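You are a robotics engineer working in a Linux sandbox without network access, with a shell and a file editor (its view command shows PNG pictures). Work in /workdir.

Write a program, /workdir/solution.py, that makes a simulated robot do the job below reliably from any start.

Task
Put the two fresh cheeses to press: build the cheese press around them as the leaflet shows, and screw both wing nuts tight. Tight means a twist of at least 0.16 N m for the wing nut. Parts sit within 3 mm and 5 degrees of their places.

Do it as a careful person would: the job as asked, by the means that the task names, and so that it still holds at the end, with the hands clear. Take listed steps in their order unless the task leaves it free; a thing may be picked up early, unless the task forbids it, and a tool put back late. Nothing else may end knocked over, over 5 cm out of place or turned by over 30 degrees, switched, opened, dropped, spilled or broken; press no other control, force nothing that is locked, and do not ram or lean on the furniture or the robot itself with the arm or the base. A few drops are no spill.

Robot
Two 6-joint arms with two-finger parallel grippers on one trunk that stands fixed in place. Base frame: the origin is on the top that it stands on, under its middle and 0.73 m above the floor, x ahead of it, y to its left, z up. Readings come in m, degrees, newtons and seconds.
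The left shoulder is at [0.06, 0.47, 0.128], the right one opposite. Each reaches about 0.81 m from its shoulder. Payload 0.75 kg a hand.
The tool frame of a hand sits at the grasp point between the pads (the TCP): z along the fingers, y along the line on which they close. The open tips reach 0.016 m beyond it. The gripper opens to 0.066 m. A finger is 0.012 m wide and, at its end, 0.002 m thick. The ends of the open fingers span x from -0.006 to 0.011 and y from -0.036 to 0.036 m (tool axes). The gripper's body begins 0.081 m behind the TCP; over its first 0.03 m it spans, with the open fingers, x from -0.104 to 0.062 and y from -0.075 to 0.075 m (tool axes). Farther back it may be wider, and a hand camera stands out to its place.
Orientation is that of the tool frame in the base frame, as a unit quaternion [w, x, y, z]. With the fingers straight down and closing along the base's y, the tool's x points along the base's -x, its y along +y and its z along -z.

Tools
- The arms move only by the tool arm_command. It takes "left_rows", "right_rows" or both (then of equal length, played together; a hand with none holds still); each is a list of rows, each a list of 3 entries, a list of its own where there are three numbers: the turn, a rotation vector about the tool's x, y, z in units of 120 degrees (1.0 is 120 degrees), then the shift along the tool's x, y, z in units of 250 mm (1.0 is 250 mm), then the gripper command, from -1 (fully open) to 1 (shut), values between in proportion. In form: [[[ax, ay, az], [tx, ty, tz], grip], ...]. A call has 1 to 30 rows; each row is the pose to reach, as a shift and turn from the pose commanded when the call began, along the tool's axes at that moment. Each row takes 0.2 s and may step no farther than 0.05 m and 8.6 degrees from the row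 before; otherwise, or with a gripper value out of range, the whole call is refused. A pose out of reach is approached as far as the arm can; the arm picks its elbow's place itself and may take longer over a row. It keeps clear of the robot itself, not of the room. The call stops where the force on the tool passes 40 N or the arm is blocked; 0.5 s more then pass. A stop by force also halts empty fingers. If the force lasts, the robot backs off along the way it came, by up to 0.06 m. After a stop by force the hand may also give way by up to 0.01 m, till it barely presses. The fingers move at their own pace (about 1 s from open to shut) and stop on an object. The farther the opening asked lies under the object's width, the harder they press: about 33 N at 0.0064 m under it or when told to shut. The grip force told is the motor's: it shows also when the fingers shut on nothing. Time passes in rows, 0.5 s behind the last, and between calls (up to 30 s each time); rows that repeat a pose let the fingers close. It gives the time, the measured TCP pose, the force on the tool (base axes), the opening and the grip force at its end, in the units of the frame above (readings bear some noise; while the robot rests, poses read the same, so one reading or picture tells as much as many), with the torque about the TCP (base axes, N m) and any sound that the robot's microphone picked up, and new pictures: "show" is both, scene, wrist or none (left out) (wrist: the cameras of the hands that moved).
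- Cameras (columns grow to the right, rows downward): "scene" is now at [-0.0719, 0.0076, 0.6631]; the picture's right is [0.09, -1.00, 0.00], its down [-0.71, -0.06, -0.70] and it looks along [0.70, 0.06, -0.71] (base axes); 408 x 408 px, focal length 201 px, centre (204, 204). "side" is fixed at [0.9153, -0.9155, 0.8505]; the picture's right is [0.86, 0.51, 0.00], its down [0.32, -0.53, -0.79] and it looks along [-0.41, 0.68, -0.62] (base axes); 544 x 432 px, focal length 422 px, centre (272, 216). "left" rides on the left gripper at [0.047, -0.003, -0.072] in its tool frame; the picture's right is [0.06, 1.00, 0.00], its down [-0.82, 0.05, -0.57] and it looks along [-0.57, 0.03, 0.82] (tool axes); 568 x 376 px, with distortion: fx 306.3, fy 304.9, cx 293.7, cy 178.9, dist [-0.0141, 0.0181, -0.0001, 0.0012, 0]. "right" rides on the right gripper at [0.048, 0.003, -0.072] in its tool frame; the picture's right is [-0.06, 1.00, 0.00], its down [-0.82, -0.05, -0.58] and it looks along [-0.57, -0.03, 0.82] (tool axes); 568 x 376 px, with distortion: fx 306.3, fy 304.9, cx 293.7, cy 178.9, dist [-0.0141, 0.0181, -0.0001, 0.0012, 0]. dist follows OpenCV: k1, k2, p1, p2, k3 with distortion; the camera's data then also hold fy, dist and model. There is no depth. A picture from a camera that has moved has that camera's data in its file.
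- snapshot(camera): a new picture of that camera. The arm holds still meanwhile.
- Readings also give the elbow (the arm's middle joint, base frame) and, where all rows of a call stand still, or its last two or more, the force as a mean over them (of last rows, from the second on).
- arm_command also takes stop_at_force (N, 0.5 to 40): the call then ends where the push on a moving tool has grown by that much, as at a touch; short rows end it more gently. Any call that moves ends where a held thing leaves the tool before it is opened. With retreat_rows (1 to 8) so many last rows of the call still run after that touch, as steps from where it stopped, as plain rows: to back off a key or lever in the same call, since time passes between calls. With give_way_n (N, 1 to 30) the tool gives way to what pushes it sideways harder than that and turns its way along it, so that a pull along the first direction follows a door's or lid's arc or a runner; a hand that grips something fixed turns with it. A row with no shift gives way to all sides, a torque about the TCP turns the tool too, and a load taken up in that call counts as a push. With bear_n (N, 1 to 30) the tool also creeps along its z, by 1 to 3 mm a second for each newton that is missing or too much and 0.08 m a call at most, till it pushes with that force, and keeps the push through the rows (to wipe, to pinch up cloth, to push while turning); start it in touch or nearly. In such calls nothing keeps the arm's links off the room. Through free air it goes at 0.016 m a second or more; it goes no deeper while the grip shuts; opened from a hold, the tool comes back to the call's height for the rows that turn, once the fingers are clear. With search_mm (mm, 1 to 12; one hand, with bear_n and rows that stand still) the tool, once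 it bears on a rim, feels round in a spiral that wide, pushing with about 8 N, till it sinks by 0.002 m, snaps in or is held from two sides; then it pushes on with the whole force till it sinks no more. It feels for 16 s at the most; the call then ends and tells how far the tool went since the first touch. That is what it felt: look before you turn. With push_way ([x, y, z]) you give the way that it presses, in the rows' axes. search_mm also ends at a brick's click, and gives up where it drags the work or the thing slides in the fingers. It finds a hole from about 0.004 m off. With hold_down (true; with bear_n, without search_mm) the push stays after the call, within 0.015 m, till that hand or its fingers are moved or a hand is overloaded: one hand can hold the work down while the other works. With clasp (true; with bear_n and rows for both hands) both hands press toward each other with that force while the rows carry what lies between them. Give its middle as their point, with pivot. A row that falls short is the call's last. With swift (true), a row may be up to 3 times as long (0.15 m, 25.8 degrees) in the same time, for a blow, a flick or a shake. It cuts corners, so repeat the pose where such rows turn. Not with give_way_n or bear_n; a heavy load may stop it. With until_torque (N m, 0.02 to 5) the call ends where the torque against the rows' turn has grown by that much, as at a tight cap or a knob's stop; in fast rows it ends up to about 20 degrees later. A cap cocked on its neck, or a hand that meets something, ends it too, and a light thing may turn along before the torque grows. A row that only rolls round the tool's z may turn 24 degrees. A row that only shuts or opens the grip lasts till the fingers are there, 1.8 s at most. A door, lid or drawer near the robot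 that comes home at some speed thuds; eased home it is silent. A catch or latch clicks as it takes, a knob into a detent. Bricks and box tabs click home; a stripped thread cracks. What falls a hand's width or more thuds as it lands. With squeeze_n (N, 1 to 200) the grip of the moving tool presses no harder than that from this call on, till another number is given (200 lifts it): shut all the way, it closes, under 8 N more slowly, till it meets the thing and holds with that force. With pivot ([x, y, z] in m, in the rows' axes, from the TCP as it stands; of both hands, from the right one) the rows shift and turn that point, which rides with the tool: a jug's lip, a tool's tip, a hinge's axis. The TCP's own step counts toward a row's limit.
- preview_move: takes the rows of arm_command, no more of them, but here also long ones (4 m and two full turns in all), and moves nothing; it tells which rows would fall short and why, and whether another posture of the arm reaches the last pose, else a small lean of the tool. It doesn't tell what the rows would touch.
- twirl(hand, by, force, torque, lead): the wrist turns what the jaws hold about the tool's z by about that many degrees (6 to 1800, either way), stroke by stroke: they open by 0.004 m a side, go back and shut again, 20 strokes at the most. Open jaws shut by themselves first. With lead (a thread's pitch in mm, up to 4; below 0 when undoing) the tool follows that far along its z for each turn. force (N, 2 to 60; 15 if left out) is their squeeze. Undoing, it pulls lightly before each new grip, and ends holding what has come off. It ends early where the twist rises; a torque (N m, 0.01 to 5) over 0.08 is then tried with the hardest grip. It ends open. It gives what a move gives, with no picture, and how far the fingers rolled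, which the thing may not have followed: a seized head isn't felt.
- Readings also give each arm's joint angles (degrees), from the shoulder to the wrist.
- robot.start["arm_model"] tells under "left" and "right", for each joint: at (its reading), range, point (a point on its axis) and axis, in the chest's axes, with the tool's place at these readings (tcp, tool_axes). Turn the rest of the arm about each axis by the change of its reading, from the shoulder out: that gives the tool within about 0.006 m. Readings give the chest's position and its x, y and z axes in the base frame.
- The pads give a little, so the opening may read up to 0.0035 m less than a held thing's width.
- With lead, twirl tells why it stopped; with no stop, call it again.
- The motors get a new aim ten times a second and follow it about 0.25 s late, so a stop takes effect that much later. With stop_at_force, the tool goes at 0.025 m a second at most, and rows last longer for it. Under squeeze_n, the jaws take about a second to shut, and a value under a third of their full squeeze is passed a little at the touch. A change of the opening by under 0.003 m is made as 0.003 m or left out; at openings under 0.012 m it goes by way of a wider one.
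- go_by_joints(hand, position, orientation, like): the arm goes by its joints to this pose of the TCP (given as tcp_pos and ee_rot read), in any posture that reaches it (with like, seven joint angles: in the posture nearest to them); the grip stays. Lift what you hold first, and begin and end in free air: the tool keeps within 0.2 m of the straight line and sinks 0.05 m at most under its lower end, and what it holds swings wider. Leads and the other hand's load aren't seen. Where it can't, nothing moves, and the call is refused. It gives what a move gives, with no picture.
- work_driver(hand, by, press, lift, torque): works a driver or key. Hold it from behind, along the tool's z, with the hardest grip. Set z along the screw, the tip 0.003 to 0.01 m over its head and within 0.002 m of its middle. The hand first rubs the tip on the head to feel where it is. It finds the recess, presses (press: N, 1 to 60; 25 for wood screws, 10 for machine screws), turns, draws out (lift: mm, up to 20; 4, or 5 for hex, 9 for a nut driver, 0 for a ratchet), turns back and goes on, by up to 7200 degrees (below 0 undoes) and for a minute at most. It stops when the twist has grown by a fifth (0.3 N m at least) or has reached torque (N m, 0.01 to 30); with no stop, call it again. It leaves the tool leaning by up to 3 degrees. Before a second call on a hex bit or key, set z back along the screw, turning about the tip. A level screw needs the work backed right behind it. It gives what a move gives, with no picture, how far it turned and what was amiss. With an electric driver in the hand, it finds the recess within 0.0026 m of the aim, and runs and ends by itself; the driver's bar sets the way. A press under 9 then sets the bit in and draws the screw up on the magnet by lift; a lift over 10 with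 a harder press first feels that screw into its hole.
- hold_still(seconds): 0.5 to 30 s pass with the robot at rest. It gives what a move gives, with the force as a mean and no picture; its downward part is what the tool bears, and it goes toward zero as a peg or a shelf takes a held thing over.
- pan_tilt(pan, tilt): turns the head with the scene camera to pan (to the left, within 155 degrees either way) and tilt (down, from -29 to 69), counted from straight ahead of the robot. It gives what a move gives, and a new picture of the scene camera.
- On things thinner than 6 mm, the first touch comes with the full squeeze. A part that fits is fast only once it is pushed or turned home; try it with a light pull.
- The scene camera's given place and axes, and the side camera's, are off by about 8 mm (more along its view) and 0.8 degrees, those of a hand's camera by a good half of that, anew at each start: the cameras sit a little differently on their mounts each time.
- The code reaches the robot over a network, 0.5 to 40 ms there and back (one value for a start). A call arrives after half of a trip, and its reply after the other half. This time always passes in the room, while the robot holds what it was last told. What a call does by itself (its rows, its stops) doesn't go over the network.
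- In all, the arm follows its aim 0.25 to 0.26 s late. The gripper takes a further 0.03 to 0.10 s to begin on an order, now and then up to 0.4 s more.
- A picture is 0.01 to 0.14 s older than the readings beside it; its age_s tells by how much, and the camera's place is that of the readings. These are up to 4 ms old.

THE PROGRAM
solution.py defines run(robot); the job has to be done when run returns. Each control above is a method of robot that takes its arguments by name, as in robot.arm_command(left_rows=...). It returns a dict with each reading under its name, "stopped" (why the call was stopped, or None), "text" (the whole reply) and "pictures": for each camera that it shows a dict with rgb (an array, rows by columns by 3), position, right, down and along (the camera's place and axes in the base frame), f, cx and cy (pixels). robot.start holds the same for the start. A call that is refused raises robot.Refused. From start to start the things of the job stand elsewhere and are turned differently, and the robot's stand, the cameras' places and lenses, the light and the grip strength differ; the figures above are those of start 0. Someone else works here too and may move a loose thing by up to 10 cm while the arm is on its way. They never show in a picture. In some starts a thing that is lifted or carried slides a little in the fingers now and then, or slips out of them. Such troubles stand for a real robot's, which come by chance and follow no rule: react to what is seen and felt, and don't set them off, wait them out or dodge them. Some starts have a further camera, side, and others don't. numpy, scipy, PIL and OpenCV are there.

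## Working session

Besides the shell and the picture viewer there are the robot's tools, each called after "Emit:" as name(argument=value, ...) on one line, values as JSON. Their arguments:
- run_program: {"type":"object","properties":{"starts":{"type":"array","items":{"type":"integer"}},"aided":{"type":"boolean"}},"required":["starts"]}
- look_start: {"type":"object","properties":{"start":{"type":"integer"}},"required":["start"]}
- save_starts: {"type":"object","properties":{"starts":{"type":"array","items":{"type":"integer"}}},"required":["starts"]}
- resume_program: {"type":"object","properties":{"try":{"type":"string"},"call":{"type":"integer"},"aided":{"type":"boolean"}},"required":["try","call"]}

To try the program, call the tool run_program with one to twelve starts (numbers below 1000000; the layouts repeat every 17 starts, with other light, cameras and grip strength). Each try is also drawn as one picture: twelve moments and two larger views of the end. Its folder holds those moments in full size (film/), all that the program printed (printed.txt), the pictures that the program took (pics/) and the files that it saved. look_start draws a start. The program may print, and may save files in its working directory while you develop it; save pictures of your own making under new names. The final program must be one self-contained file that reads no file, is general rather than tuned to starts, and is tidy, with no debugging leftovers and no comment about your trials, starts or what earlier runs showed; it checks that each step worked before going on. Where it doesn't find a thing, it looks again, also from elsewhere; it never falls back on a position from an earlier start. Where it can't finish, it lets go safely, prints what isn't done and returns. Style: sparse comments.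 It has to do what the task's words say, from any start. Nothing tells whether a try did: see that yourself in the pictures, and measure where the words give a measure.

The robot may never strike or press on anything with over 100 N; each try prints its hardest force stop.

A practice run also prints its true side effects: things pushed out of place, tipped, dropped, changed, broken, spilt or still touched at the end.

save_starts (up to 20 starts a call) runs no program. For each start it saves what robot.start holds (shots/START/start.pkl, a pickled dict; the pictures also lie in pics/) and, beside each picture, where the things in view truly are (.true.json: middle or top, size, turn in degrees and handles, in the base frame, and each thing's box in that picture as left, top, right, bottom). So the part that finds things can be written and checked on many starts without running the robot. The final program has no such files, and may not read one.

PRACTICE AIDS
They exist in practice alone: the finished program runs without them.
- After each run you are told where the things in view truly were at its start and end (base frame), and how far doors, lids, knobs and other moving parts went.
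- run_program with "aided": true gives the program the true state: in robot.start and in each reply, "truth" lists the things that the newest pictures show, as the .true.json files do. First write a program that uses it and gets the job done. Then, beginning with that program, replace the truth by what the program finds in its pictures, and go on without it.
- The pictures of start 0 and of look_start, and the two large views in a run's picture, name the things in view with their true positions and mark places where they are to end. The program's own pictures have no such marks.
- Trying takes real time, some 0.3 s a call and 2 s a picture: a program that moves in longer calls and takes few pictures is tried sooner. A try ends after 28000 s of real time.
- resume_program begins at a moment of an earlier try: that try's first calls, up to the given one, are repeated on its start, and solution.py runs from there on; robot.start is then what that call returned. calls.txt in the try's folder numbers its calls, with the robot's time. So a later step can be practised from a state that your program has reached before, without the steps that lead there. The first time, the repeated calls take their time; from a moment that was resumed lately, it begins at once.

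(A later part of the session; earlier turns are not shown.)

```bash
cd /workdir/dev; ls; wc -l src/*.py; cat src/a_geom.py src/b_shapes.py src/c_kinds.py
```

```text
__pycache__
a.txt
aid.py
b.txt
build.sh
cal
cams.pkl
cams2.pkl
carry_old.txt
colours.pkl
dv.py
ed.py
err11.pkl
err7.pkl
err8.pkl
ex.py
geo.py
geom.pkl
kc.py
kin.py
lib.py
m.png
mont.py
off.py
p.prof
plan.sh
rec.py
rec102.txt
rec103.txt
rec104.txt
rec105.txt
rec106.txt
rec107.txt
rec108.txt
rec109.txt
rec110.txt
rec111.txt
rec112.txt
rec113.txt
rec114.txt
rec115.txt
rec116.txt
rec117.txt
rec118.txt
sides_a.png
sides_b.png
src
src_old1
t1.py
t10.py
t11.py
t12.py
t13.py
t14.py
t15.py
t16.py
t17.py
t18.py
t19.py
t2.py
t20.py
t21.py
t22.py
t23.py
t24.py
t25.py
t26.py
t27.py
t28.py
t29.py
t3.py
t30.py
t31.py
t32.py
t33.py
t34.py
t35.py
t36.py
t37.py
t38.py
t39.py
t4.py
t40.py
t41.py
t42.py
t43.py
t44.py
t45.py
t46.py
t47.py
t48.py
t49.py
t5.py
t50.py
t51.py
t6.py
t7.py
t8.py
t9.py
tab.py
  117 src/a_geom.py
  118 src/b_shapes.py
   85 src/c_kinds.py
  200 src/d_arm.py
  229 src/e_view.py
   84 src/f_belief.py
  165 src/g_motion.py
  114 src/h_look.py
  161 src/h_seek.py
  111 src/i_grip.py
  241 src/i_handle.py
  143 src/j_press.py
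 1768 total
"""Builds the cheese press around the two cheeses and tightens its wing nuts.

Every part has a small solid model that is fitted to the edges in the hand cameras' pictures.
One Kalman filter holds the poses of the parts together with the errors of both arms and their
cameras, so each picture also calibrates the robot. Lengths are in metres, angles in degrees.
"""
from contextlib import suppress
from itertools import product
from operator import itemgetter

import cv2
import numpy as np
from scipy.linalg import block_diag
from scipy.spatial import ConvexHull
from scipy.spatial.transform import Rotation

MM = 0.001
X, Y, Z = np.eye(3)
first = itemgetter(0)


class Trouble(Exception):
    """A step did not work."""


class Stuck(Exception):
    """The job cannot be finished."""


class Lost(Trouble):
    def __init__(self, thing):
        super().__init__(f"a {thing.kind.name} is not where it should be")
        self.thing = thing


# ---------------------------------------------------------------- geometry

def unit(v):
    return v / (np.linalg.norm(v, axis=-1, keepdims=True) + 1e-12)


def norm(v):
    return float(np.linalg.norm(v))


def turn(rotation):
    return cv2.Rodrigues(np.radians(np.asarray(rotation, float)))[0]


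def rotvec(R):
    return Rotation.from_matrix(R).as_rotvec(degrees=True)


def pose(p=(0, 0, 0), R=np.eye(3)):
    T = np.eye(4)
    T[:3, :3], T[:3, 3] = R, p
    return T


def flat(x, y, z=0.0, yaw=0.0):
    return pose((x, y, z), turn(Z * yaw))


def pointing(p, azimuth, lean):
    """A tool pose whose fingers point down and lean towards the azimuth."""
    return pose(p, turn(Z * azimuth) @ turn(Y * (180 - lean)))


def inv(T):
    return pose(-T[:3, :3].T @ T[:3, 3], T[:3, :3].T)


def apply(T, points):
    return np.asarray(points) @ T[:3, :3].T + T[:3, 3]


def shifted(T, shift):
    return pose(T[:3, 3] + shift, T[:3, :3])


def turned(T, rotation, about):
    R = turn(rotation)
    return pose(about + R @ (T[:3, 3] - about), R @ T[:3, :3])


def nudged(T, step):
    """T after a step of three shifts (mm) and three turns about its own origin."""
    return pose(T[:3, 3] + step[:3] * MM, turn(step[3:]) @ T[:3, :3])


def step_to(A, B):
    return np.r_[(B[:3, 3] - A[:3, 3]) / MM, rotvec(B[:3, :3] @ A[:3, :3].T)]


def between(A, B):
    """Poses along the straight way from A to B."""
    step = step_to(A, B)
    count = int(np.abs(step).max() / 10) + 1
    return [nudged(A, step * k / count) for k in range(1, count + 1)]


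def angle(a, b):
    return float(np.degrees(np.arccos(np.clip(unit(a) @ unit(b), -1, 1))))


def heading(v):
    return float(np.degrees(np.arctan2(v[1], v[0])))


def wrap(a, period=360.0):
    return (a + period / 2) % period - period / 2


def turn_onto(a, b):
    return unit(np.cross(a, b)) * angle(a, b)


# ---------------------------------------------------------------- shapes

def ring(r, z, x=0.0, y=0.0, n=32):
    a = np.arange(n) * 2 * np.pi / n
    r = r * (1 + 1 / np.cos(np.pi / n)) / 2
    return np.c_[x + r * np.cos(a), y + r * np.sin(a), np.full(n, z)] * MM


def lathe(*profile, x=0.0, y=0.0):
    return np.vstack([ring(r, z, x, y) for r, z in profile])


def drum(r, z0, z1, x=0.0, y=0.0):
    return lathe((r, z0), (r, z1), x=x, y=y)


def slab(length, width, z0, z1, corner=0.0):
    dx, dy = length / 2 - corner, width / 2 - corner
    return np.vstack([ring(corner, z, sx * dx, sy * dy, 20)
                      for z in (z0, z1) for sx in (-1, 1) for sy in (-1, 1)])


def mirrored(points, axis):
    return points * (1 - 2 * axis)


class Hull:
    def __init__(self, points):
        hull = ConvexHull(points)
        self.corners = points[hull.vertices]
        self.planes = np.unique(hull.equations.round(6), axis=0)
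        face = np.repeat(np.arange(len(hull.simplices)), 3)
        k = np.tile(np.arange(3), len(hull.simplices))
        other = hull.neighbors[face, k]
        n1, n2 = hull.equations[face, :3], hull.equations[other, :3]
        bend = (n1 * n2).sum(1)
        keep = (face < other) & (bend < 0.9999)
        self.a = points[hull.simplices[face, (k + 1) % 3]][keep]
        self.b = points[hull.simplices[face, (k + 2) % 3]][keep]
        self.n1, self.n2, self.sharp = n1[keep], n2[keep], bend[keep] < 0.5
        self.centre = (points.min(0) + points.max(0)) / 2
        self.radius = np.linalg.norm(points - self.centre, axis=1).max()

    def span(self, eye, rays, grow):
        """The stretch of each ray (0 at the eye, 1 at its end) that lies inside."""
        height = self.planes[:, :3] @ eye + self.planes[:, 3] - grow
        rate = rays @ self.planes[:, :3].T
        t = -height / np.where(np.abs(rate) < 1e-12, 1e-12, rate)
        return np.where(rate < 0, t, 0).max(1), np.where(rate >= 0, t, 1).min(1).clip(max=1)

    def depth(self, points):
        return (points @ self.planes[:, :3].T + self.planes[:, 3]).max(-1)


class Solid(Hull):
    """A convex body of one material, less its convex hollows."""

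    def __init__(self, skin, points, *hollows):
        super().__init__(points)
        self.skin, self.hollows = skin, [Hull(h) for h in hollows]
        self.walls = [h.planes[np.abs(h.planes[:, None] - self.planes).max(2).min(1) > 1e-5]
                      for h in self.hollows]

    def distance(self, points):
        return np.max([self.depth(points)] + [-(points @ w[:, :3].T + w[:, 3]).max(-1)
                                              for w in self.walls], axis=0)

    def entry(self, eye, rays):
        """Where along each ray it first meets the body; 1 if it misses."""
        t0, t1 = self.span(eye, rays, 0)
        for hollow in self.hollows:
            h0, h1 = hollow.span(eye, rays, 0.01 * MM)
            t0 = np.where((h0 <= t0) & (h1 > t0), h1, t0)
        return np.where(t0 < t1, t0, 1)

    def hides(self, eye, points):
        rays = points - eye
        length, centre = np.linalg.norm(rays, axis=1), self.centre - eye
        hidden = centre @ centre - (rays @ centre / length) ** 2 < self.radius ** 2
        near = rays[hidden]
        if not len(near):
            return hidden
        t0, t1 = self.span(eye, near, -0.15 * MM)
        inside = t1 - t0
        for hollow in self.hollows:
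            h0, h1 = hollow.span(eye, near, 0.15 * MM)
            inside -= np.clip(np.minimum(t1, h1) - np.maximum(t0, h0), 0, None)
        hidden[hidden] = inside * length[hidden] > 0.1 * MM
        return hidden

    def frame(self, spacing):
        """Points along the sharp edges."""
        points = np.vstack([np.linspace(a, b, int(norm(b - a) / spacing) + 2)
                            for a, b in zip(self.a[self.sharp], self.b[self.sharp])] + [self.corners])
        return points[np.unique(np.rint(points / spacing), axis=0, return_index=True)[1]]

    def outline(self, eye, spacing):
        """Points on the outline and the sharp edges: place, direction, outward side, is outline."""
        found = []
        for hull in [self] + self.hollows:
            front1 = ((eye - hull.a) * hull.n1).sum(1) > 0
            front2 = ((eye - hull.a) * hull.n2).sum(1) > 0
            if hull is self:
                rim = front1 != front2
                use, side = rim | (hull.sharp & front1), hull.n1 + hull.n2
            else:
                use = hull.sharp & (self.depth(hull.a) > -1e-5) & (self.depth(hull.b) > -1e-5)
                side = -np.where(np.abs(hull.n1[:, 2:]) < 0.5, hull.n1, hull.n2)
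                rim = ((eye - hull.a) * side).sum(1) < 0
            a, along = hull.a[use], (hull.b - hull.a)[use]
            ends = np.r_[0, np.cumsum(np.linalg.norm(along, axis=1))]
            at = np.arange(spacing / 2, ends[-1], spacing)
            i = np.searchsorted(ends, at) - 1
            t = (at - ends[i]) / (ends[i + 1] - ends[i])
            found.append((a[i] + along[i] * t[:, None], unit(along[i]), side[use][i], rim[use][i]))
        return [np.concatenate(column) for column in zip(*found)]


# ---------------------------------------------------------------- the parts (sizes in mm)

class Kind:
    """A sort of part. It looks the same after a turn by `spin` about its z (0: it is round) and,
    if it flips, upside down. It can rest at the given tilts about its x."""

    def __init__(self, name, spin, *solids, flips=False, tilts=(0,)):
        self.name, self.spin, self.solids, self.flips, self.tilts = name, spin, solids, flips, tilts
        self.skin, self.corners = solids[0].skin, np.vstack([solid.corners for solid in solids])
        self.half = np.abs(self.corners).max(0)
        self.radius = np.linalg.norm(self.corners, axis=1).max()
        frame = np.vstack([solid.frame(max(self.radius / 12, 5 * MM)) for solid in solids])
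        self.balls = np.c_[frame, np.zeros(len(frame))]

    def distance(self, points):
        return np.min([solid.distance(points) for solid in self.solids], axis=0)

    def resting(self, place, tilt, yaw):
        R = turn(Z * yaw) @ turn(X * tilt)
        return pose(place - Z * (self.corners @ R[2]).min(), R)


def spun(T, step):
    return [T @ flat(0, 0, yaw=yaw) for yaw in range(0, 360, step)]


def likenesses(kind, T):
    """The poses in which a part looks just as it does at T."""
    if not kind.spin:
        T = T @ flat(0, 0, yaw=heading(T[2, :2]))
    return [S @ pose(R=turn(X * flip)) for S in spun(T, kind.spin or 15)
            for flip in (0, 180)[:1 + kind.flips]]


def likeness(kind, A, B):
    return any(np.allclose(T, B, atol=0.01) for T in likenesses(kind, A))


def tube(skin, outer, inner, height):
    return Solid(skin, drum(outer, -height / 2, height / 2), drum(inner, -height / 2, height / 2))


def wedge(width, *profile):
    return np.array([(x, y, z) for y in (-width / 2, width / 2) for x, z in profile]) * MM


ROD_X, ROD_TOP, DISC_X = 102, 160.5, 39.5
FULL_OPENING, PAD = 0.066, np.array([3, 0, 16.6]) * MM
WING = np.array([(x, y, z) for y in (-1.95, 1.95) for x, z in (
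    (7, -8), (12.5, -7), (20, 2), (20, 6), (18, 9), (15, 10.5), (10.5, 8.5), (7, 0))]) * MM
FINGER = np.array([(-1.8, 0.15, 16.6), (8.2, 0.15, 16.6), (-1.8, 1.5, 16.6), (8.2, 1.5, 16.6),
                   (-18.1, 4.55, -30), (23, 4.55, -30), (-12, 20.8, -30), (18, 20.8, -30)]) * MM
KNUCKLE = np.vstack([FINGER[4:], MM * np.array([(x, y, z) for y, z, xs in (
    (6, -50, (-26, 31)), (23, -42, (-22, 27)), (24, -54, (-24, 31)), (6, -78, (-22, 27)),
    (26, -78, (-22, 27))) for x in xs])])

TRAY = Kind("tray", 180, Solid("dark wood", slab(240, 300, -5, 5, 12)))
BASE = Kind("press base", 180,
            Solid("wood", slab(250, 120, 0, 22), slab(172, 92, 18, 22)),
            *[Solid("steel", drum(r, 22, top, x)) for x in (-ROD_X, ROD_X)
              for r, top in ((3.9, ROD_TOP), (9, 24))])
PAN = Kind("whey pan", 180,
           Solid("steel", slab(170, 90, -9, 9, 10), slab(164, 84, -7, 9, 7)),
           *[Solid("steel", drum(25, -7, -1, x)) for x in (-DISC_X, DISC_X)])
HOOP = Kind("hoop", 0, tube("blue", 30, 27.2, 48), flips=True, tilts=(0, 90))
CHEESE = Kind("cheese", 0, Solid("cream", lathe((25.4, -15), (25.4, 12.3), (22.7, 15))), tilts=(0, 90))
FOLLOWER = Kind("follower", 0, Solid("wood", drum(26, -18, -9)), Solid("wood", drum(9, -9, 18)),
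                tilts=(0, 122, 180))
BAR = Kind("bar", 180, Solid("wood", slab(240, 30, -9, 9, 6),
                             *[drum(4.5, -9, 9, x) for x in (-ROD_X, ROD_X)]), flips=True, tilts=(0, 90))
SPRING = Kind("spring", 0, tube("red", 9.7, 6.2, 30), flips=True, tilts=(0, 90))
COLLAR = Kind("collar", 0, tube("brass", 12, 4.3, 10), flips=True, tilts=(0, 90))
NUT = Kind("wing nut", 180, Solid("steel", drum(8, -10.5, 0), drum(4.25, -10.5, 0)),
           Solid("steel", WING), Solid("steel", mirrored(WING, X)), tilts=(0, 90, 180))
PEGS = Kind("pegs", 360, *[Solid("wood", drum(3.5, 5, 13, x, y))
                           for x in (-92, -40, 12) for y in (-120, -68)])
LEAFLET = Kind("leaflet", 360, Solid("steel", wedge(420, (96.5, 0), (96.5, 3), (-53, 265), (-57, 265), (-96.5, 0))))
LEAFLET_FACE = Kind("leaflet's face", 360, Solid("steel", wedge(420, (96.5, 3), (-53, 265), (-55, 264), (94.5, 2))))
UNSEEN = Kind("unseen", 360, Solid("", wedge(720, (350, 0), (130, 270), (75, 270), (75, 0))),
              Solid("", slab(900, 1200, 0, 170) + X * 0.635))
JAW = Kind("jaw", 360, Solid("black", FINGER), Solid("black", KNUCKLE))
PALM = Kind("palm", 360, *[Solid("black", wedge(width, *profile)) for width, profile in (
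    (151, ((-20, -70), (20, -70), (20, -98), (-20, -98))),
    (50, ((20, -98), (20, -140), (-80, -142), (-118, -118), (-105, -92))),
    (22, ((20, -80), (20, -95), (50, -90), (63, -80), (50, -66))))])
```

```bash
cd /workdir/dev; cat src/d_arm.py src/e_view.py src/f_belief.py
```

```text
# ---------------------------------------------------------------- arms

SHOULDERS = {"left": np.array([0.06, 0.47, 0.128]), "right": np.array([0.06, -0.47, 0.128])}
JOINT_SIGNS = {"left": np.array([-1, 1, 1, -1, 1, -1]), "right": np.ones(6)}
JOINT_LOW = np.array([-100, -95, 28, -160, 12, -165])
JOINT_HIGH = np.array([100, 66, 160, 160, 121, 165])
UPPER_ARM, FOREARM, HAND = np.array([0.05955, 0, 0.3]), 0.3, 0.1997
JOINT_STEP = np.array([0.04, 0.06, 0.08, 0.1, 0.1, 0.15])
# Errors of an arm: its stand (6), its joints after the first (5) and its camera's mount (6).
ARM_DOUBT = np.r_[5, 5, 3, 0.4, 0.4, 0.7, 0.5, 0.5, 2, 2, 2, 5, 3, 8, 0.5, 0.5, 0.5]
ARM_DRIFT = np.r_[[0.2] * 3, [0.01] * 3, [0.02] * 2, [0.06] * 3, [0] * 6]


def balls(radius, xs, ys, zs):
    return np.array([(x, y, z, radius) for x, y, z in product(xs, ys, zs)]) * MM


FINGER_BALLS = np.vstack([balls(r, (3 - x, 3, 3 + x), [y], [z]) for r, x, y, z in (
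    (1, 4.5, 1, 15.6), (1.8, 5.5, 2.4, 10), (3, 6.5, 4.2, 3), (4.6, 8.5, 6.6, -7), (6.6, 10.5, 9.8, -19),
    (9, 14, 14, -35), (12, 17, 16, -54))])
PALM_BALLS = np.pad(np.vstack([solid.frame(9 * MM) for solid in PALM.solids]), ((0, 0), (0, 1)))
HAND_BALLS = np.vstack([balls(25, [0], (-20, 20), (-45, -5)), balls(28, [0], (-58, -20, 20, 58), [-84]),
                        balls(36, (-88, -45, -5), [0], [-116]), balls(18, [48], [0], [-80])])
# From the hand over the wrist and the elbow down the upper arm.
LIMB_RADII = np.array([36, 36, 42, 42, 44, 44, 44, 40, 36, 36, 36, 36, 38, 40, 40] + [38] * 8) * MM


def moved_balls(T, these):
    return np.c_[apply(T, these[:, :3]), these[:, 3]]


def jaw_poses(tool, opening):
    return [tool @ pose(Y * s * opening / 2, np.diag([1, s, 1])) for s in (-1, 1)]


def links(q):
    """Elbow, wrist and tool pose as seen from the shoulder."""
    R = turn(Z * q[0]) @ turn(Y * q[1])
    elbow = R @ UPPER_ARM
    R = R @ turn(Y * (q[2] - 90))
    wrist = elbow + FOREARM * R[:, 0]
    R = R @ turn(X * q[3]) @ turn(Y * q[4]) @ turn(X * q[5]) @ turn(Y * 90)
    return elbow, wrist, pose(wrist + HAND * R[:, 2], R)


def joints(T):
    """The elbow-up postures for tool poses seen from the shoulder; NaN where there is none."""
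    wrist = T[..., :3, 3] - HAND * T[..., :3, 2]
    a, b, c = norm(UPPER_ARM), FOREARM, np.linalg.norm(wrist, axis=-1)
    c = np.where((c > 0.1) & (c < a + b), c, np.nan)
    kink, swing = np.arctan2(UPPER_ARM[0], UPPER_ARM[2]), np.arctan2(wrist[..., 1], wrist[..., 0])
    lift = np.arccos(wrist[..., 2] / c) - np.arccos((a * a + c * c - b * b) / (2 * a * c)) - kink
    bend = np.pi - np.arccos((a * a + b * b - c * c) / (2 * a * b)) + kink
    ahead = np.multiply.outer(np.cos(swing), X) + np.multiply.outer(np.sin(swing), Y)
    left = np.multiply.outer(np.cos(swing), Y) - np.multiply.outer(np.sin(swing), X)
    level, steep = np.sin(lift + bend)[..., None], np.cos(lift + bend)[..., None]
    W = np.stack([level * ahead + steep * Z, left, level * Z - steep * ahead], -2) @ T[..., :3, :3]
    return np.degrees(np.stack([swing, lift, bend, np.arctan2(W[..., 1, 2], -W[..., 2, 2]),
                                np.arccos(W[..., 0, 2].clip(-1, 1)), np.arctan2(W[..., 0, 1], -W[..., 0, 0])], -1))


def sag(q):
    upper, fore = np.sin(np.radians([q[1] + 11, q[1] + q[2]]))
    return np.array([0, 1.1 * upper + 0.45 * fore, 0.55 * fore, 0, 0, 0])


class Lens:
    """The data of a camera."""

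    def __init__(self, picture):
        axes = np.c_[picture["right"], picture["down"], picture["along"]]
        self.pose = pose(picture["position"], Rotation.from_matrix(axes).as_matrix())
        self.focal = np.array([picture["f"], picture.get("fy", picture["f"])])
        self.centre = np.array([picture["cx"], picture["cy"]]) - 0.5
        self.warp = picture.get("dist", np.zeros(5))
        self.size = np.array(picture["rgb"].shape[1::-1])

    def project(self, points):
        """Pixels of points that are given in the camera's frame."""
        xy = points[..., :2] / np.maximum(points[..., 2:], MM)
        r2 = np.minimum((xy * xy).sum(-1, keepdims=True), 2)
        k1, k2, p1, p2, _ = self.warp
        xy = (xy * (1 + k1 * r2 + k2 * r2 * r2) + 2 * xy.prod(-1, keepdims=True) * [p1, p2]
              + (r2 + 2 * xy * xy) * [p2, p1])
        return xy * self.focal + self.centre


class Arm:
    """One arm: its calibration, and commands that make up for sag and joint friction."""

    def __init__(self, side, start):
        self.side, self.shoulder = side, SHOULDERS[side]
        self.errors = np.zeros(len(ARM_DOUBT))
        self.read(start)
        self.lens = Lens(start["pictures"][side])
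        self.mount = inv(self.pose()) @ self.lens.pose
        self.aim, self.way, self.opening = self.q, np.zeros(6), FULL_OPENING
        self.grip = None
        self.table_colour = np.float32([150, 175, 145])
        # Per joint: what sag() misses, and half the width of the friction's dead band.
        self.lag = np.c_[[0, 0.12, 0, 0, 0.15, 0], [0.26, 0.67, 0.45, 0.17, 0.17, 0.28]]
        self.lag_cov = np.tile(np.diag([0.1, 0.07]) ** 2, (6, 1, 1))

    def read(self, reply):
        """Takes the posture that best agrees with both the joint and the tool readings."""
        q = JOINT_SIGNS[self.side] * np.delete(reply[self.side + "_joint angles"], 2)
        R = Rotation.from_quat(np.roll(reply[self.side + "_ee_rot"], -1)).as_matrix()
        T = links(q)[2]
        noise = np.repeat([0.12, 0.06], 3)
        J = np.array([step_to(T, links(q + dq)[2]) / noise for dq in np.eye(6) * 0.05]).T
        miss = step_to(T, pose(reply[self.side + "_tcp_pos"] - self.shoulder, R)) / noise
        self.q = q + 0.05 * np.linalg.solve(J.T @ J + np.eye(6), J.T @ miss)
        self.width = reply[self.side + "_grip_width"]

    def nudge(self, step):
        self.errors = self.errors + step

    def chain(self):
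        return [self]

    def stand(self):
        return nudged(pose(self.shoulder), self.errors[:6])

    def pose(self, q=None):
        return self.stand() @ links((self.q if q is None else q) + np.r_[0, self.errors[6:11]])[2]

    def camera(self, q=None):
        return self.pose(q) @ nudged(self.mount, self.errors[11:])

    def postures(self, tools):
        q = joints(inv(self.stand()) @ tools)
        return np.where((q > JOINT_LOW) & (q < JOINT_HIGH), q - np.r_[0, self.errors[6:11]], np.nan)

    def solve(self, T):
        q = self.postures(T)
        return None if np.isnan(q).any() else q

    def reach(self, T):
        """The posture for a tool pose, with the tool leant outwards if it has to be."""
        axis = unit(np.cross(T[:3, 3] - self.shoulder, Z))
        for lean in np.arange(0, 8, 0.25) ** 2:
            q = self.solve(turned(T, axis * lean, T[:3, 3]))
            if q is not None:
                return q
        raise Trouble("a place is out of reach")

    def facing(self, point, azimuth, pitch, distance):
        """The tool pose whose camera looks at a point; a pitch of 0 is straight down."""
        T = pointing(point, azimuth, pitch - angle(self.mount[:3, 2], Z))
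        return shifted(T, point - apply(T @ self.mount, Z * distance))

    def jaws(self, q):
        return [(JAW, T) for T in jaw_poses(self.pose(q), self.width - 1.5 * MM)]

    def limb(self, q):
        """Balls that cover the arm behind the hand."""
        elbow, wrist, tool = links(q + np.r_[0, self.errors[6:11]])
        centres = np.vstack([apply(tool, np.outer([-0.145, -0.172], Z)), np.linspace(wrist, elbow, 13),
                             np.outer(np.linspace(0.92, 0.35, 8), elbow)])
        return np.c_[apply(self.stand(), centres), LIMB_RADII]

    def aims(self, path, rest):
        """The commands that lead the joints through the postures of a path.

        A joint that has to move is aimed past its dead band; one at rest is aimed at its middle.
        """
        aims, last, self.way = [], self.q, np.zeros(6)
        for q in path:
            moves = np.abs(q - last) > JOINT_STEP
            self.way = np.where(moves, np.sign(q - last), self.way)
            last = np.where(moves, q, last)
            middle = q - sag(q) - self.lag[:, 0]
            aims.append(middle + self.way * self.lag[:, 1])
        return aims + aims[-1:] + [middle] * rest

    def rows(self, aims):
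        """The rows for these aims; an aim that is too far for one row is followed late."""
        origin, rows = inv(links(self.aim)[2]), [np.zeros(6)]
        for aim in aims:
            for share in np.arange(1, 0, -0.05):
                q = self.aim + share * (aim - self.aim)
                row = step_to(np.eye(4), origin @ links(q)[2])
                if norm((row - rows[-1])[:3]) < 49 and norm((row - rows[-1])[3:]) < 8.5:
                    break
            self.aim, rows = q, rows + [row]
        grip = float(np.clip(1 - 2 * self.opening / FULL_OPENING, -1, 1))
        return [[(row[3:] / 120).tolist(), (row[:3] / 250).tolist(), grip] for row in rows[1:]]

    def learn_lag(self, before, goal):
        """Learns from where a move through free air has left the joints."""
        travel = min(norm(self.q - before), 30)
        self.lag_cov = self.lag_cov + np.diag([5e-5 + 1e-4 * travel, 1e-5 * travel])
        for j in np.flatnonzero(self.way):
            h = np.array([1, -self.way[j]])
            spread = self.lag_cov[j] @ h
            gain = spread / (h @ spread + 0.13 ** 2)
            self.lag[j] += gain * np.clip(self.q[j] - goal[j], -0.4, 0.4)
            self.lag_cov[j] -= np.outer(gain, spread)


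# ---------------------------------------------------------------- pictures

# The table's colour under white light; the ranges of hue, saturation and brightness (the table's is 1).
TABLE_GREEN = np.float32([0.858, 1, 0.831])
SKINS = {"dark wood": ((12, 35), (0.2, 0.85), (0.2, 0.9)), "wood": ((24, 68), (0.14, 0.75), (0.82, 9)),
         "cream": ((25, 80), (-1, 0.33), (1.02, 9)), "steel": ((-999, 999), (-1, 0.115), (0.6, 9)),
         "blue": ((185, 230), (0.22, 2), (0.2, 9)), "red": ((-15, 13), (0.5, 2), (0.05, 9)),
         "brass": ((31, 66), (0.2, 2), (0.35, 9)), "table": ((80, 135), (0.1, 0.35), (0.5, 1.3))}
PALE = ("wood", "cream", "steel", "brass")


def within(values, limits, soft):
    return np.clip(np.minimum(values - limits[0], limits[1] - values) / soft + 0.5, 0, 1)


def sample(image, pixels):
    found = cv2.remap(image, pixels.astype(np.float32).reshape(len(pixels), -1, 2), None,
                      cv2.INTER_LINEAR)
    return found.reshape(pixels.shape[:-1] + image.shape[2:])


class Sight:
    """What the camera of an arm can see from a posture."""

    def __init__(self, arm, q, other):
        self.arm, self.q, self.lens = arm, q, arm.lens
        self.hands = arm.jaws(q) + other.jaws(other.q) + [(PALM, other.pose())]
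        self.limb = other.limb(other.q)
        self.taken_from = self.camera()

    def camera(self):
        return self.arm.camera(self.q)

    def pixels(self, points):
        return self.lens.project(apply(inv(self.camera()), points))

    def sees(self, points, scenery=()):
        camera = self.camera()
        local = apply(inv(camera), points)
        pixels = self.lens.project(local)
        seen = (local[:, 2] > 0.02) & (pixels > 3).all(1) & (pixels < self.lens.size - 4).all(1)
        limb = apply(inv(self.taken_from), self.limb[:, :3])
        ahead = unit(local) @ limb.T
        seen &= ~((ahead > 0) & (ahead < np.linalg.norm(local, axis=1, keepdims=True))
                  & ((limb ** 2).sum(1) - ahead ** 2 < self.limb[:, 3] ** 2)).any(1)
        drift = camera @ inv(self.taken_from)
        things = [(kind, drift @ T) for kind, T in self.hands] + list(scenery)
        rays = unit(points[seen] - camera[:3, 3])
        for kind, T in things:
            centre = T[:3, 3] - camera[:3, 3]
            if (centre @ centre - (rays @ centre) ** 2).min(initial=np.inf) < kind.radius ** 2:
                eye, moved = apply(inv(T), camera[:3, 3]), apply(inv(T), points)
                for solid in kind.solids:
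                    seen[seen] = ~solid.hides(eye, moved[seen])
        return seen


class View(Sight):
    """A picture from a hand's camera."""

    def __init__(self, picture, arm, other):
        super().__init__(arm, arm.q, other)
        self.rgb = picture["rgb"]
        self.image = cv2.GaussianBlur(self.rgb.astype(np.float32), (0, 0), 0.7)
        self.gy, self.gx = np.gradient(self.image, axis=(0, 1))
        self.spread_edges, self.skins = {}, {}
        colours = self.image[::4, ::4].reshape(-1, 3)
        red, green, blue = colours.T
        table = (green > np.max([red, blue, 0.56 * (red + blue)], axis=0)) & (green > 70)
        if table.mean() > 0.04:
            arm.table_colour = np.median(colours[table], axis=0)
        self.white = arm.table_colour / TABLE_GREEN

    def skin_map(self, skin, blur):
        """How much each pixel looks like a material."""
        if (skin, blur) not in self.skins:
            if blur:
                found = cv2.GaussianBlur(self.skin_map(skin, 0), (0, 0), blur * 0.7)
            else:
                hues, saturations, brightnesses = SKINS[skin]
                colours, burnt = self.image / self.white, self.image > 249
                colours = np.where(burnt, colours.max(2, keepdims=True), colours)
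                hue, saturation, _ = cv2.split(cv2.cvtColor(colours, cv2.COLOR_RGB2HSV))
                middle = sum(hues) / 2
                found = (within(wrap(hue - middle) + middle, hues, 2 + 1 / (saturation + 0.001))
                         * np.maximum(within(saturation, saturations, 0.05),
                                      within(saturation + 0.06 * burnt[..., 0], saturations, 0.05))
                         * within(colours[..., 1], brightnesses, 0.15))
            self.skins[skin, blur] = found
        return self.skins[skin, blur]

    def shades(self, skin, points):
        pixels = np.rint(self.pixels(points)).astype(int).clip(0, self.lens.size - 1)
        return self.skin_map(skin, 0)[pixels[:, 1], pixels[:, 0]]

    def edge_map(self, blur):
        """How near each pixel is to an edge, for eight directions of the edge's normal."""
        if blur not in self.spread_edges:
            if blur:
                disc = cv2.getStructuringElement(cv2.MORPH_ELLIPSE, (2 * blur - 1,) * 2)
                maps = [cv2.GaussianBlur(cv2.dilate(m, disc), (0, 0), blur)
                        for m in self.edge_map(0)]
            else:
                xx, xy, yy = [np.einsum("ijk,ijk->ij", a, b) for a, b in (
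                    (self.gx, self.gx), (self.gx, self.gy), (self.gy, self.gy))]
                turns = np.arange(8, dtype=np.float32) * np.float32(np.pi / 8)
                across = np.sqrt(np.abs([xx * c * c + 2 * xy * c * s + yy * s * s
                                         for c, s in zip(np.cos(turns), np.sin(turns))]))
                maps = np.maximum(across - np.roll(across, 4, axis=0) - 2, 0)
                maps = maps / (maps + 6)
            self.spread_edges[blur] = np.array(maps)
        return self.spread_edges[blur]

    def nearest_edges(self, pixels, normals, reach):
        """Offset and strength of the likeliest edge along each normal."""
        steps = np.arange(-reach - 1, reach + 1.1, 0.5)
        line = pixels[:, None] + steps[:, None] * normals[:, None]
        gx, gy = sample(self.gx, line), sample(self.gy, line)
        nx, ny = normals.T[:, :, None, None]
        across = np.linalg.norm(gx * nx + gy * ny, axis=2)
        clean = np.maximum(across - np.linalg.norm(gx * ny - gy * nx, axis=2), 0)[:, 2:-2]
        peak = (across[:, 2:-2] >= across[:, 3:-1]) & (across[:, 2:-2] >= across[:, 1:-3])
        merit = peak * np.sqrt(clean) * np.exp(-(steps[2:-2] / reach) ** 2)
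        i, best = np.arange(len(pixels)), merit.argmax(1)
        a, b, c = across[i, best], across[i, best + 2], across[i, best + 4]
        offset = steps[best + 2] + np.clip((a - c) / np.minimum(2 * (a - 2 * b + c), -1e-3), -0.5, 0.5)
        return offset, clean[i, best] * peak[i, best]


class Trace:
    """The edges of a part that a view should show, and how they move when the part does."""

    def __init__(self, view, kind, T, scenery):
        camera = view.camera()
        eye = apply(inv(T), camera[:3, 3])
        spacing = max(3 * norm(eye) / view.lens.focal[0], kind.radius / 45)
        outlines = [solid.outline(eye, spacing) for solid in kind.solids]
        points, along, side, rim = [np.concatenate(column) for column in zip(*outlines)]
        tinted = np.concatenate([o[3] & (solid.skin == kind.skin) for o, solid in zip(outlines, kind.solids)])
        seen = view.sees(apply(T, points), [(kind, T)] + scenery)
        self.view, self.share = view, (seen & rim).sum() / max(rim.sum(), 1)
        self.points, self.along, self.side, self.rim = points[seen], along[seen], side[seen], rim[seen]
        self.weight, self.tinted, self.skin = np.where(self.rim, 1, 0.4), tinted[seen], kind.skin
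        local = apply(inv(camera) @ T, self.points)
        self.pixels = view.lens.project(local)
        x, y, z = local.T
        flow = np.array([[1 / z, 0 * z, -x / z ** 2], [0 * z, 1 / z, -y / z ** 2]]).transpose(2, 0, 1)
        flow = view.lens.focal[:, None] * flow @ camera[:3, :3].T
        tangent, outward = [np.einsum("nij,nj->ni", flow, v @ T[:3, :3].T)
                            for v in (self.along, self.side)]
        normals = unit(tangent[:, ::-1] * [1, -1])
        self.normals = normals * np.where((normals * outward).sum(1, keepdims=True) < 0, -1, 1)
        turning = np.radians(np.cross((self.points @ T[:3, :3].T)[:, None], flow))
        if not kind.spin:
            turning -= (turning @ T[:3, 2])[..., None] * T[:3, 2]
        self.flow = np.concatenate([flow * MM, turning], axis=2)
        self.some = slice(None, None, len(self.points) // 120 + 1)

    def blur(self, doubt):
        """The doubt of the edges' places, in pixels."""
        return np.sqrt(np.einsum("nij,jk,nik->n", self.flow, doubt, self.flow).mean())

    def moved(self, steps, out=0):
        """Rows and columns of some of the points after each step, `out` pixels outside the edges."""
        pixels = (self.pixels + out * self.normals)[self.some, :, None] + self.flow[self.some] @ steps.T
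        return tuple(np.rint(pixels[:, k]).astype(int).clip(0, self.view.lens.size[k] - 1) for k in (1, 0))

    def merits(self, steps, blur):
        """How well the edges lie on edges of the picture after each of these steps."""
        way = np.rint(np.arctan2(*self.normals[self.some].T[::-1]) * 8 / np.pi).astype(int) % 8
        weight = self.weight[self.some]
        return weight @ self.view.edge_map(blur)[(way[:, None], *self.moved(steps))] / weight.sum()

    def contrasts(self, steps, blur):
        """How much more the picture has the part's colour inside its outline than outside."""
        skin, tinted = self.view.skin_map(self.skin, blur), self.tinted[self.some]
        return tinted @ (skin[self.moved(steps, -1 - blur)] - skin[self.moved(steps, 1 + blur)]) / (tinted.sum() + 1)


def traces_of(views, kind, T, scenery):
    return [t for t in (Trace(view, kind, T, scenery) for view in views) if len(t.points) >= 15]


def hunt(views, kind, T, doubt, scenery):
    """Searches the range of a doubtful pose for the place where the model's edges fit best."""
    draws = np.random.default_rng(0)
    root, best = np.linalg.cholesky(doubt + np.eye(6) * 1e-6), np.zeros((1, 6))
    for scale in (1.3, 0.7, 0.4, 0.22, 0.12):
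        traces = traces_of(views, kind, nudged(T, root @ best[0]), scenery)
        spread = scale * max([t.blur(doubt) for t in traces], default=0)
        if spread < 0.8:
            break
        tries = np.vstack([best, np.repeat(best, 900 // len(best), 0) + scale * draws.normal(size=(900, 6))])
        steps, blur = (tries - best[0]) @ root.T, 1 if spread < 5 else 2 if spread < 12 else 4
        merit = np.mean([t.merits(steps, blur) + 0.3 * t.contrasts(steps, blur) for t in traces], axis=0)
        best = tries[np.argsort(0.005 * (tries ** 2).sum(1) - merit)[:12]]
    return nudged(T, root @ best[0])


class Fit:
    """The pose near T, within its doubt, at which a model best fits the edges in some views."""

    def __init__(self, views, kind, T, doubt, scenery):
        self.kind, self.merit, self.contrast, self.share = kind, 0.0, 0.0, 0.0
        self.pose = hunt(views, kind, T, doubt, scenery)
        # The seventh unknown is how far bright or dark outlines seem to swell, in pixels.
        prior = block_diag(np.linalg.inv(doubt + np.eye(6) * 1e-6), 1 / 0.2 ** 2)
        for reach in (4, 3, 2, 2):
            traces = traces_of(views, kind, self.pose, scenery)
            if not traces:
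                return
            offset, strength = np.hstack([t.view.nearest_edges(t.pixels, t.normals, reach)
                                          for t in traces])
            J = np.vstack([np.c_[np.einsum("ni,nij->nj", t.normals, t.flow), t.rim] for t in traces])
            expected = np.concatenate([t.weight for t in traces])
            found = expected * np.clip((strength - 2.5) / 8, 0, 1)
            step, pull = np.zeros(7), prior @ np.r_[step_to(self.pose, T), 0]
            for width in (1, 0.7, 0.5, 0.35, 0.35):
                weight = found / (1 + ((offset - J @ step) / (width * reach)) ** 2) ** 2 / 0.5 ** 2
                H, b = J.T @ (J * weight[:, None]), J.T @ (weight * offset)
                step = np.linalg.solve(H + prior, b + pull)
            anchor, self.pose = self.pose, nudged(self.pose, step[:6])
        self.merit = found @ np.exp(-(offset - J @ step) ** 2) / expected.sum()
        self.contrast = np.mean([t.contrasts(step[None, :6], 1) for t in traces])
        self.share = max(t.share for t in traces)
        cov = np.linalg.inv(H + np.diag([1e-4] * 6 + [prior[6, 6]]))
        self.anchor, self.step, self.cov = anchor, (cov @ b)[:6], cov[:6, :6]


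# ---------------------------------------------------------------- what is believed

def doubt(shift, rise, tilt, yaw):
    return np.diag(np.square([shift, shift, rise, tilt, tilt, yaw], dtype=float))


class Thing:
    """A part, with its pose in the frame of its parent: a hand, another part or the room."""

    def __init__(self, kind, T):
        self.kind, self.local, self.parent, self.lost = kind, T, None, False

    def pose(self):
        return self.parent.pose() @ self.local if self.parent else self.local

    def points(self):
        return apply(self.pose(), self.kind.balls[:, :3])

    def chain(self):
        return [self] + (self.parent.chain() if self.parent else [])

    def nudge(self, step):
        self.local = nudged(self.local, step)


class Belief:
    """A Kalman filter over arms and things; each keeps its own mean, this keeps the covariance."""

    def __init__(self):
        self.slots, self.cov = {}, np.zeros((0, 0))

    def reset(self, member, cov):
        if member not in self.slots:
            self.slots[member] = len(self.cov) + np.arange(len(cov))
            self.cov = block_diag(self.cov, cov)
        slot = self.slots[member]
        self.cov[slot] = self.cov[:, slot] = 0
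        self.loosen(member, cov)

    def loosen(self, member, cov):
        self.cov[np.ix_(self.slots[member], self.slots[member])] += cov

    def slope(self, measure, members):
        value = measure()
        J = np.zeros((len(value), len(self.cov)))
        for member in set(members):
            slot = self.slots[member]
            for column, step in zip(slot, np.eye(len(slot)) * 0.01):
                member.nudge(step)
                J[:, column] = (measure() - value) / 0.01
                member.nudge(-step)
        return J

    def correct(self, J, miss, noise):
        """Takes a measurement in, unless it is far from all that is believed."""
        spread = self.cov @ J.T
        weight = np.linalg.inv(J @ spread + noise)
        surprise = miss @ weight @ miss
        if surprise > 50:
            return False
        weight /= max(surprise / 15, 1)
        step = spread @ weight @ miss
        for member, slot in self.slots.items():
            member.nudge(step[slot])
        self.cov -= spread @ weight @ spread.T
        self.cov = (self.cov + self.cov.T) / 2
        return True

    def observe(self, view, thing, scenery, least, slack=0.12):
        """Fits a thing to a view and takes the fit in if its merit is at least `least`."""
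        camera, T = view.camera(), thing.pose()
        J = self.slope(lambda: step_to(T, camera @ inv(view.camera()) @ thing.pose()),
                       [view.arm] + thing.chain())
        lever = np.eye(6)
        lever[:3, 3:] = np.radians(np.cross(T[:3, 3] - camera[:3, 3], np.eye(3))) / MM
        jitter = doubt(slack, slack, slack * 0.8, slack * 0.8)
        if view.arm not in thing.chain():
            jitter += lever @ doubt(0.12, 0.12, 0.05, 0.05) @ lever.T
        fit = Fit([view], thing.kind, T, J @ self.cov @ J.T + jitter, scenery)
        fit.taken = fit.merit >= least and self.correct(
            J, step_to(T, fit.anchor) + fit.step, fit.cov + jitter)
        return fit
```

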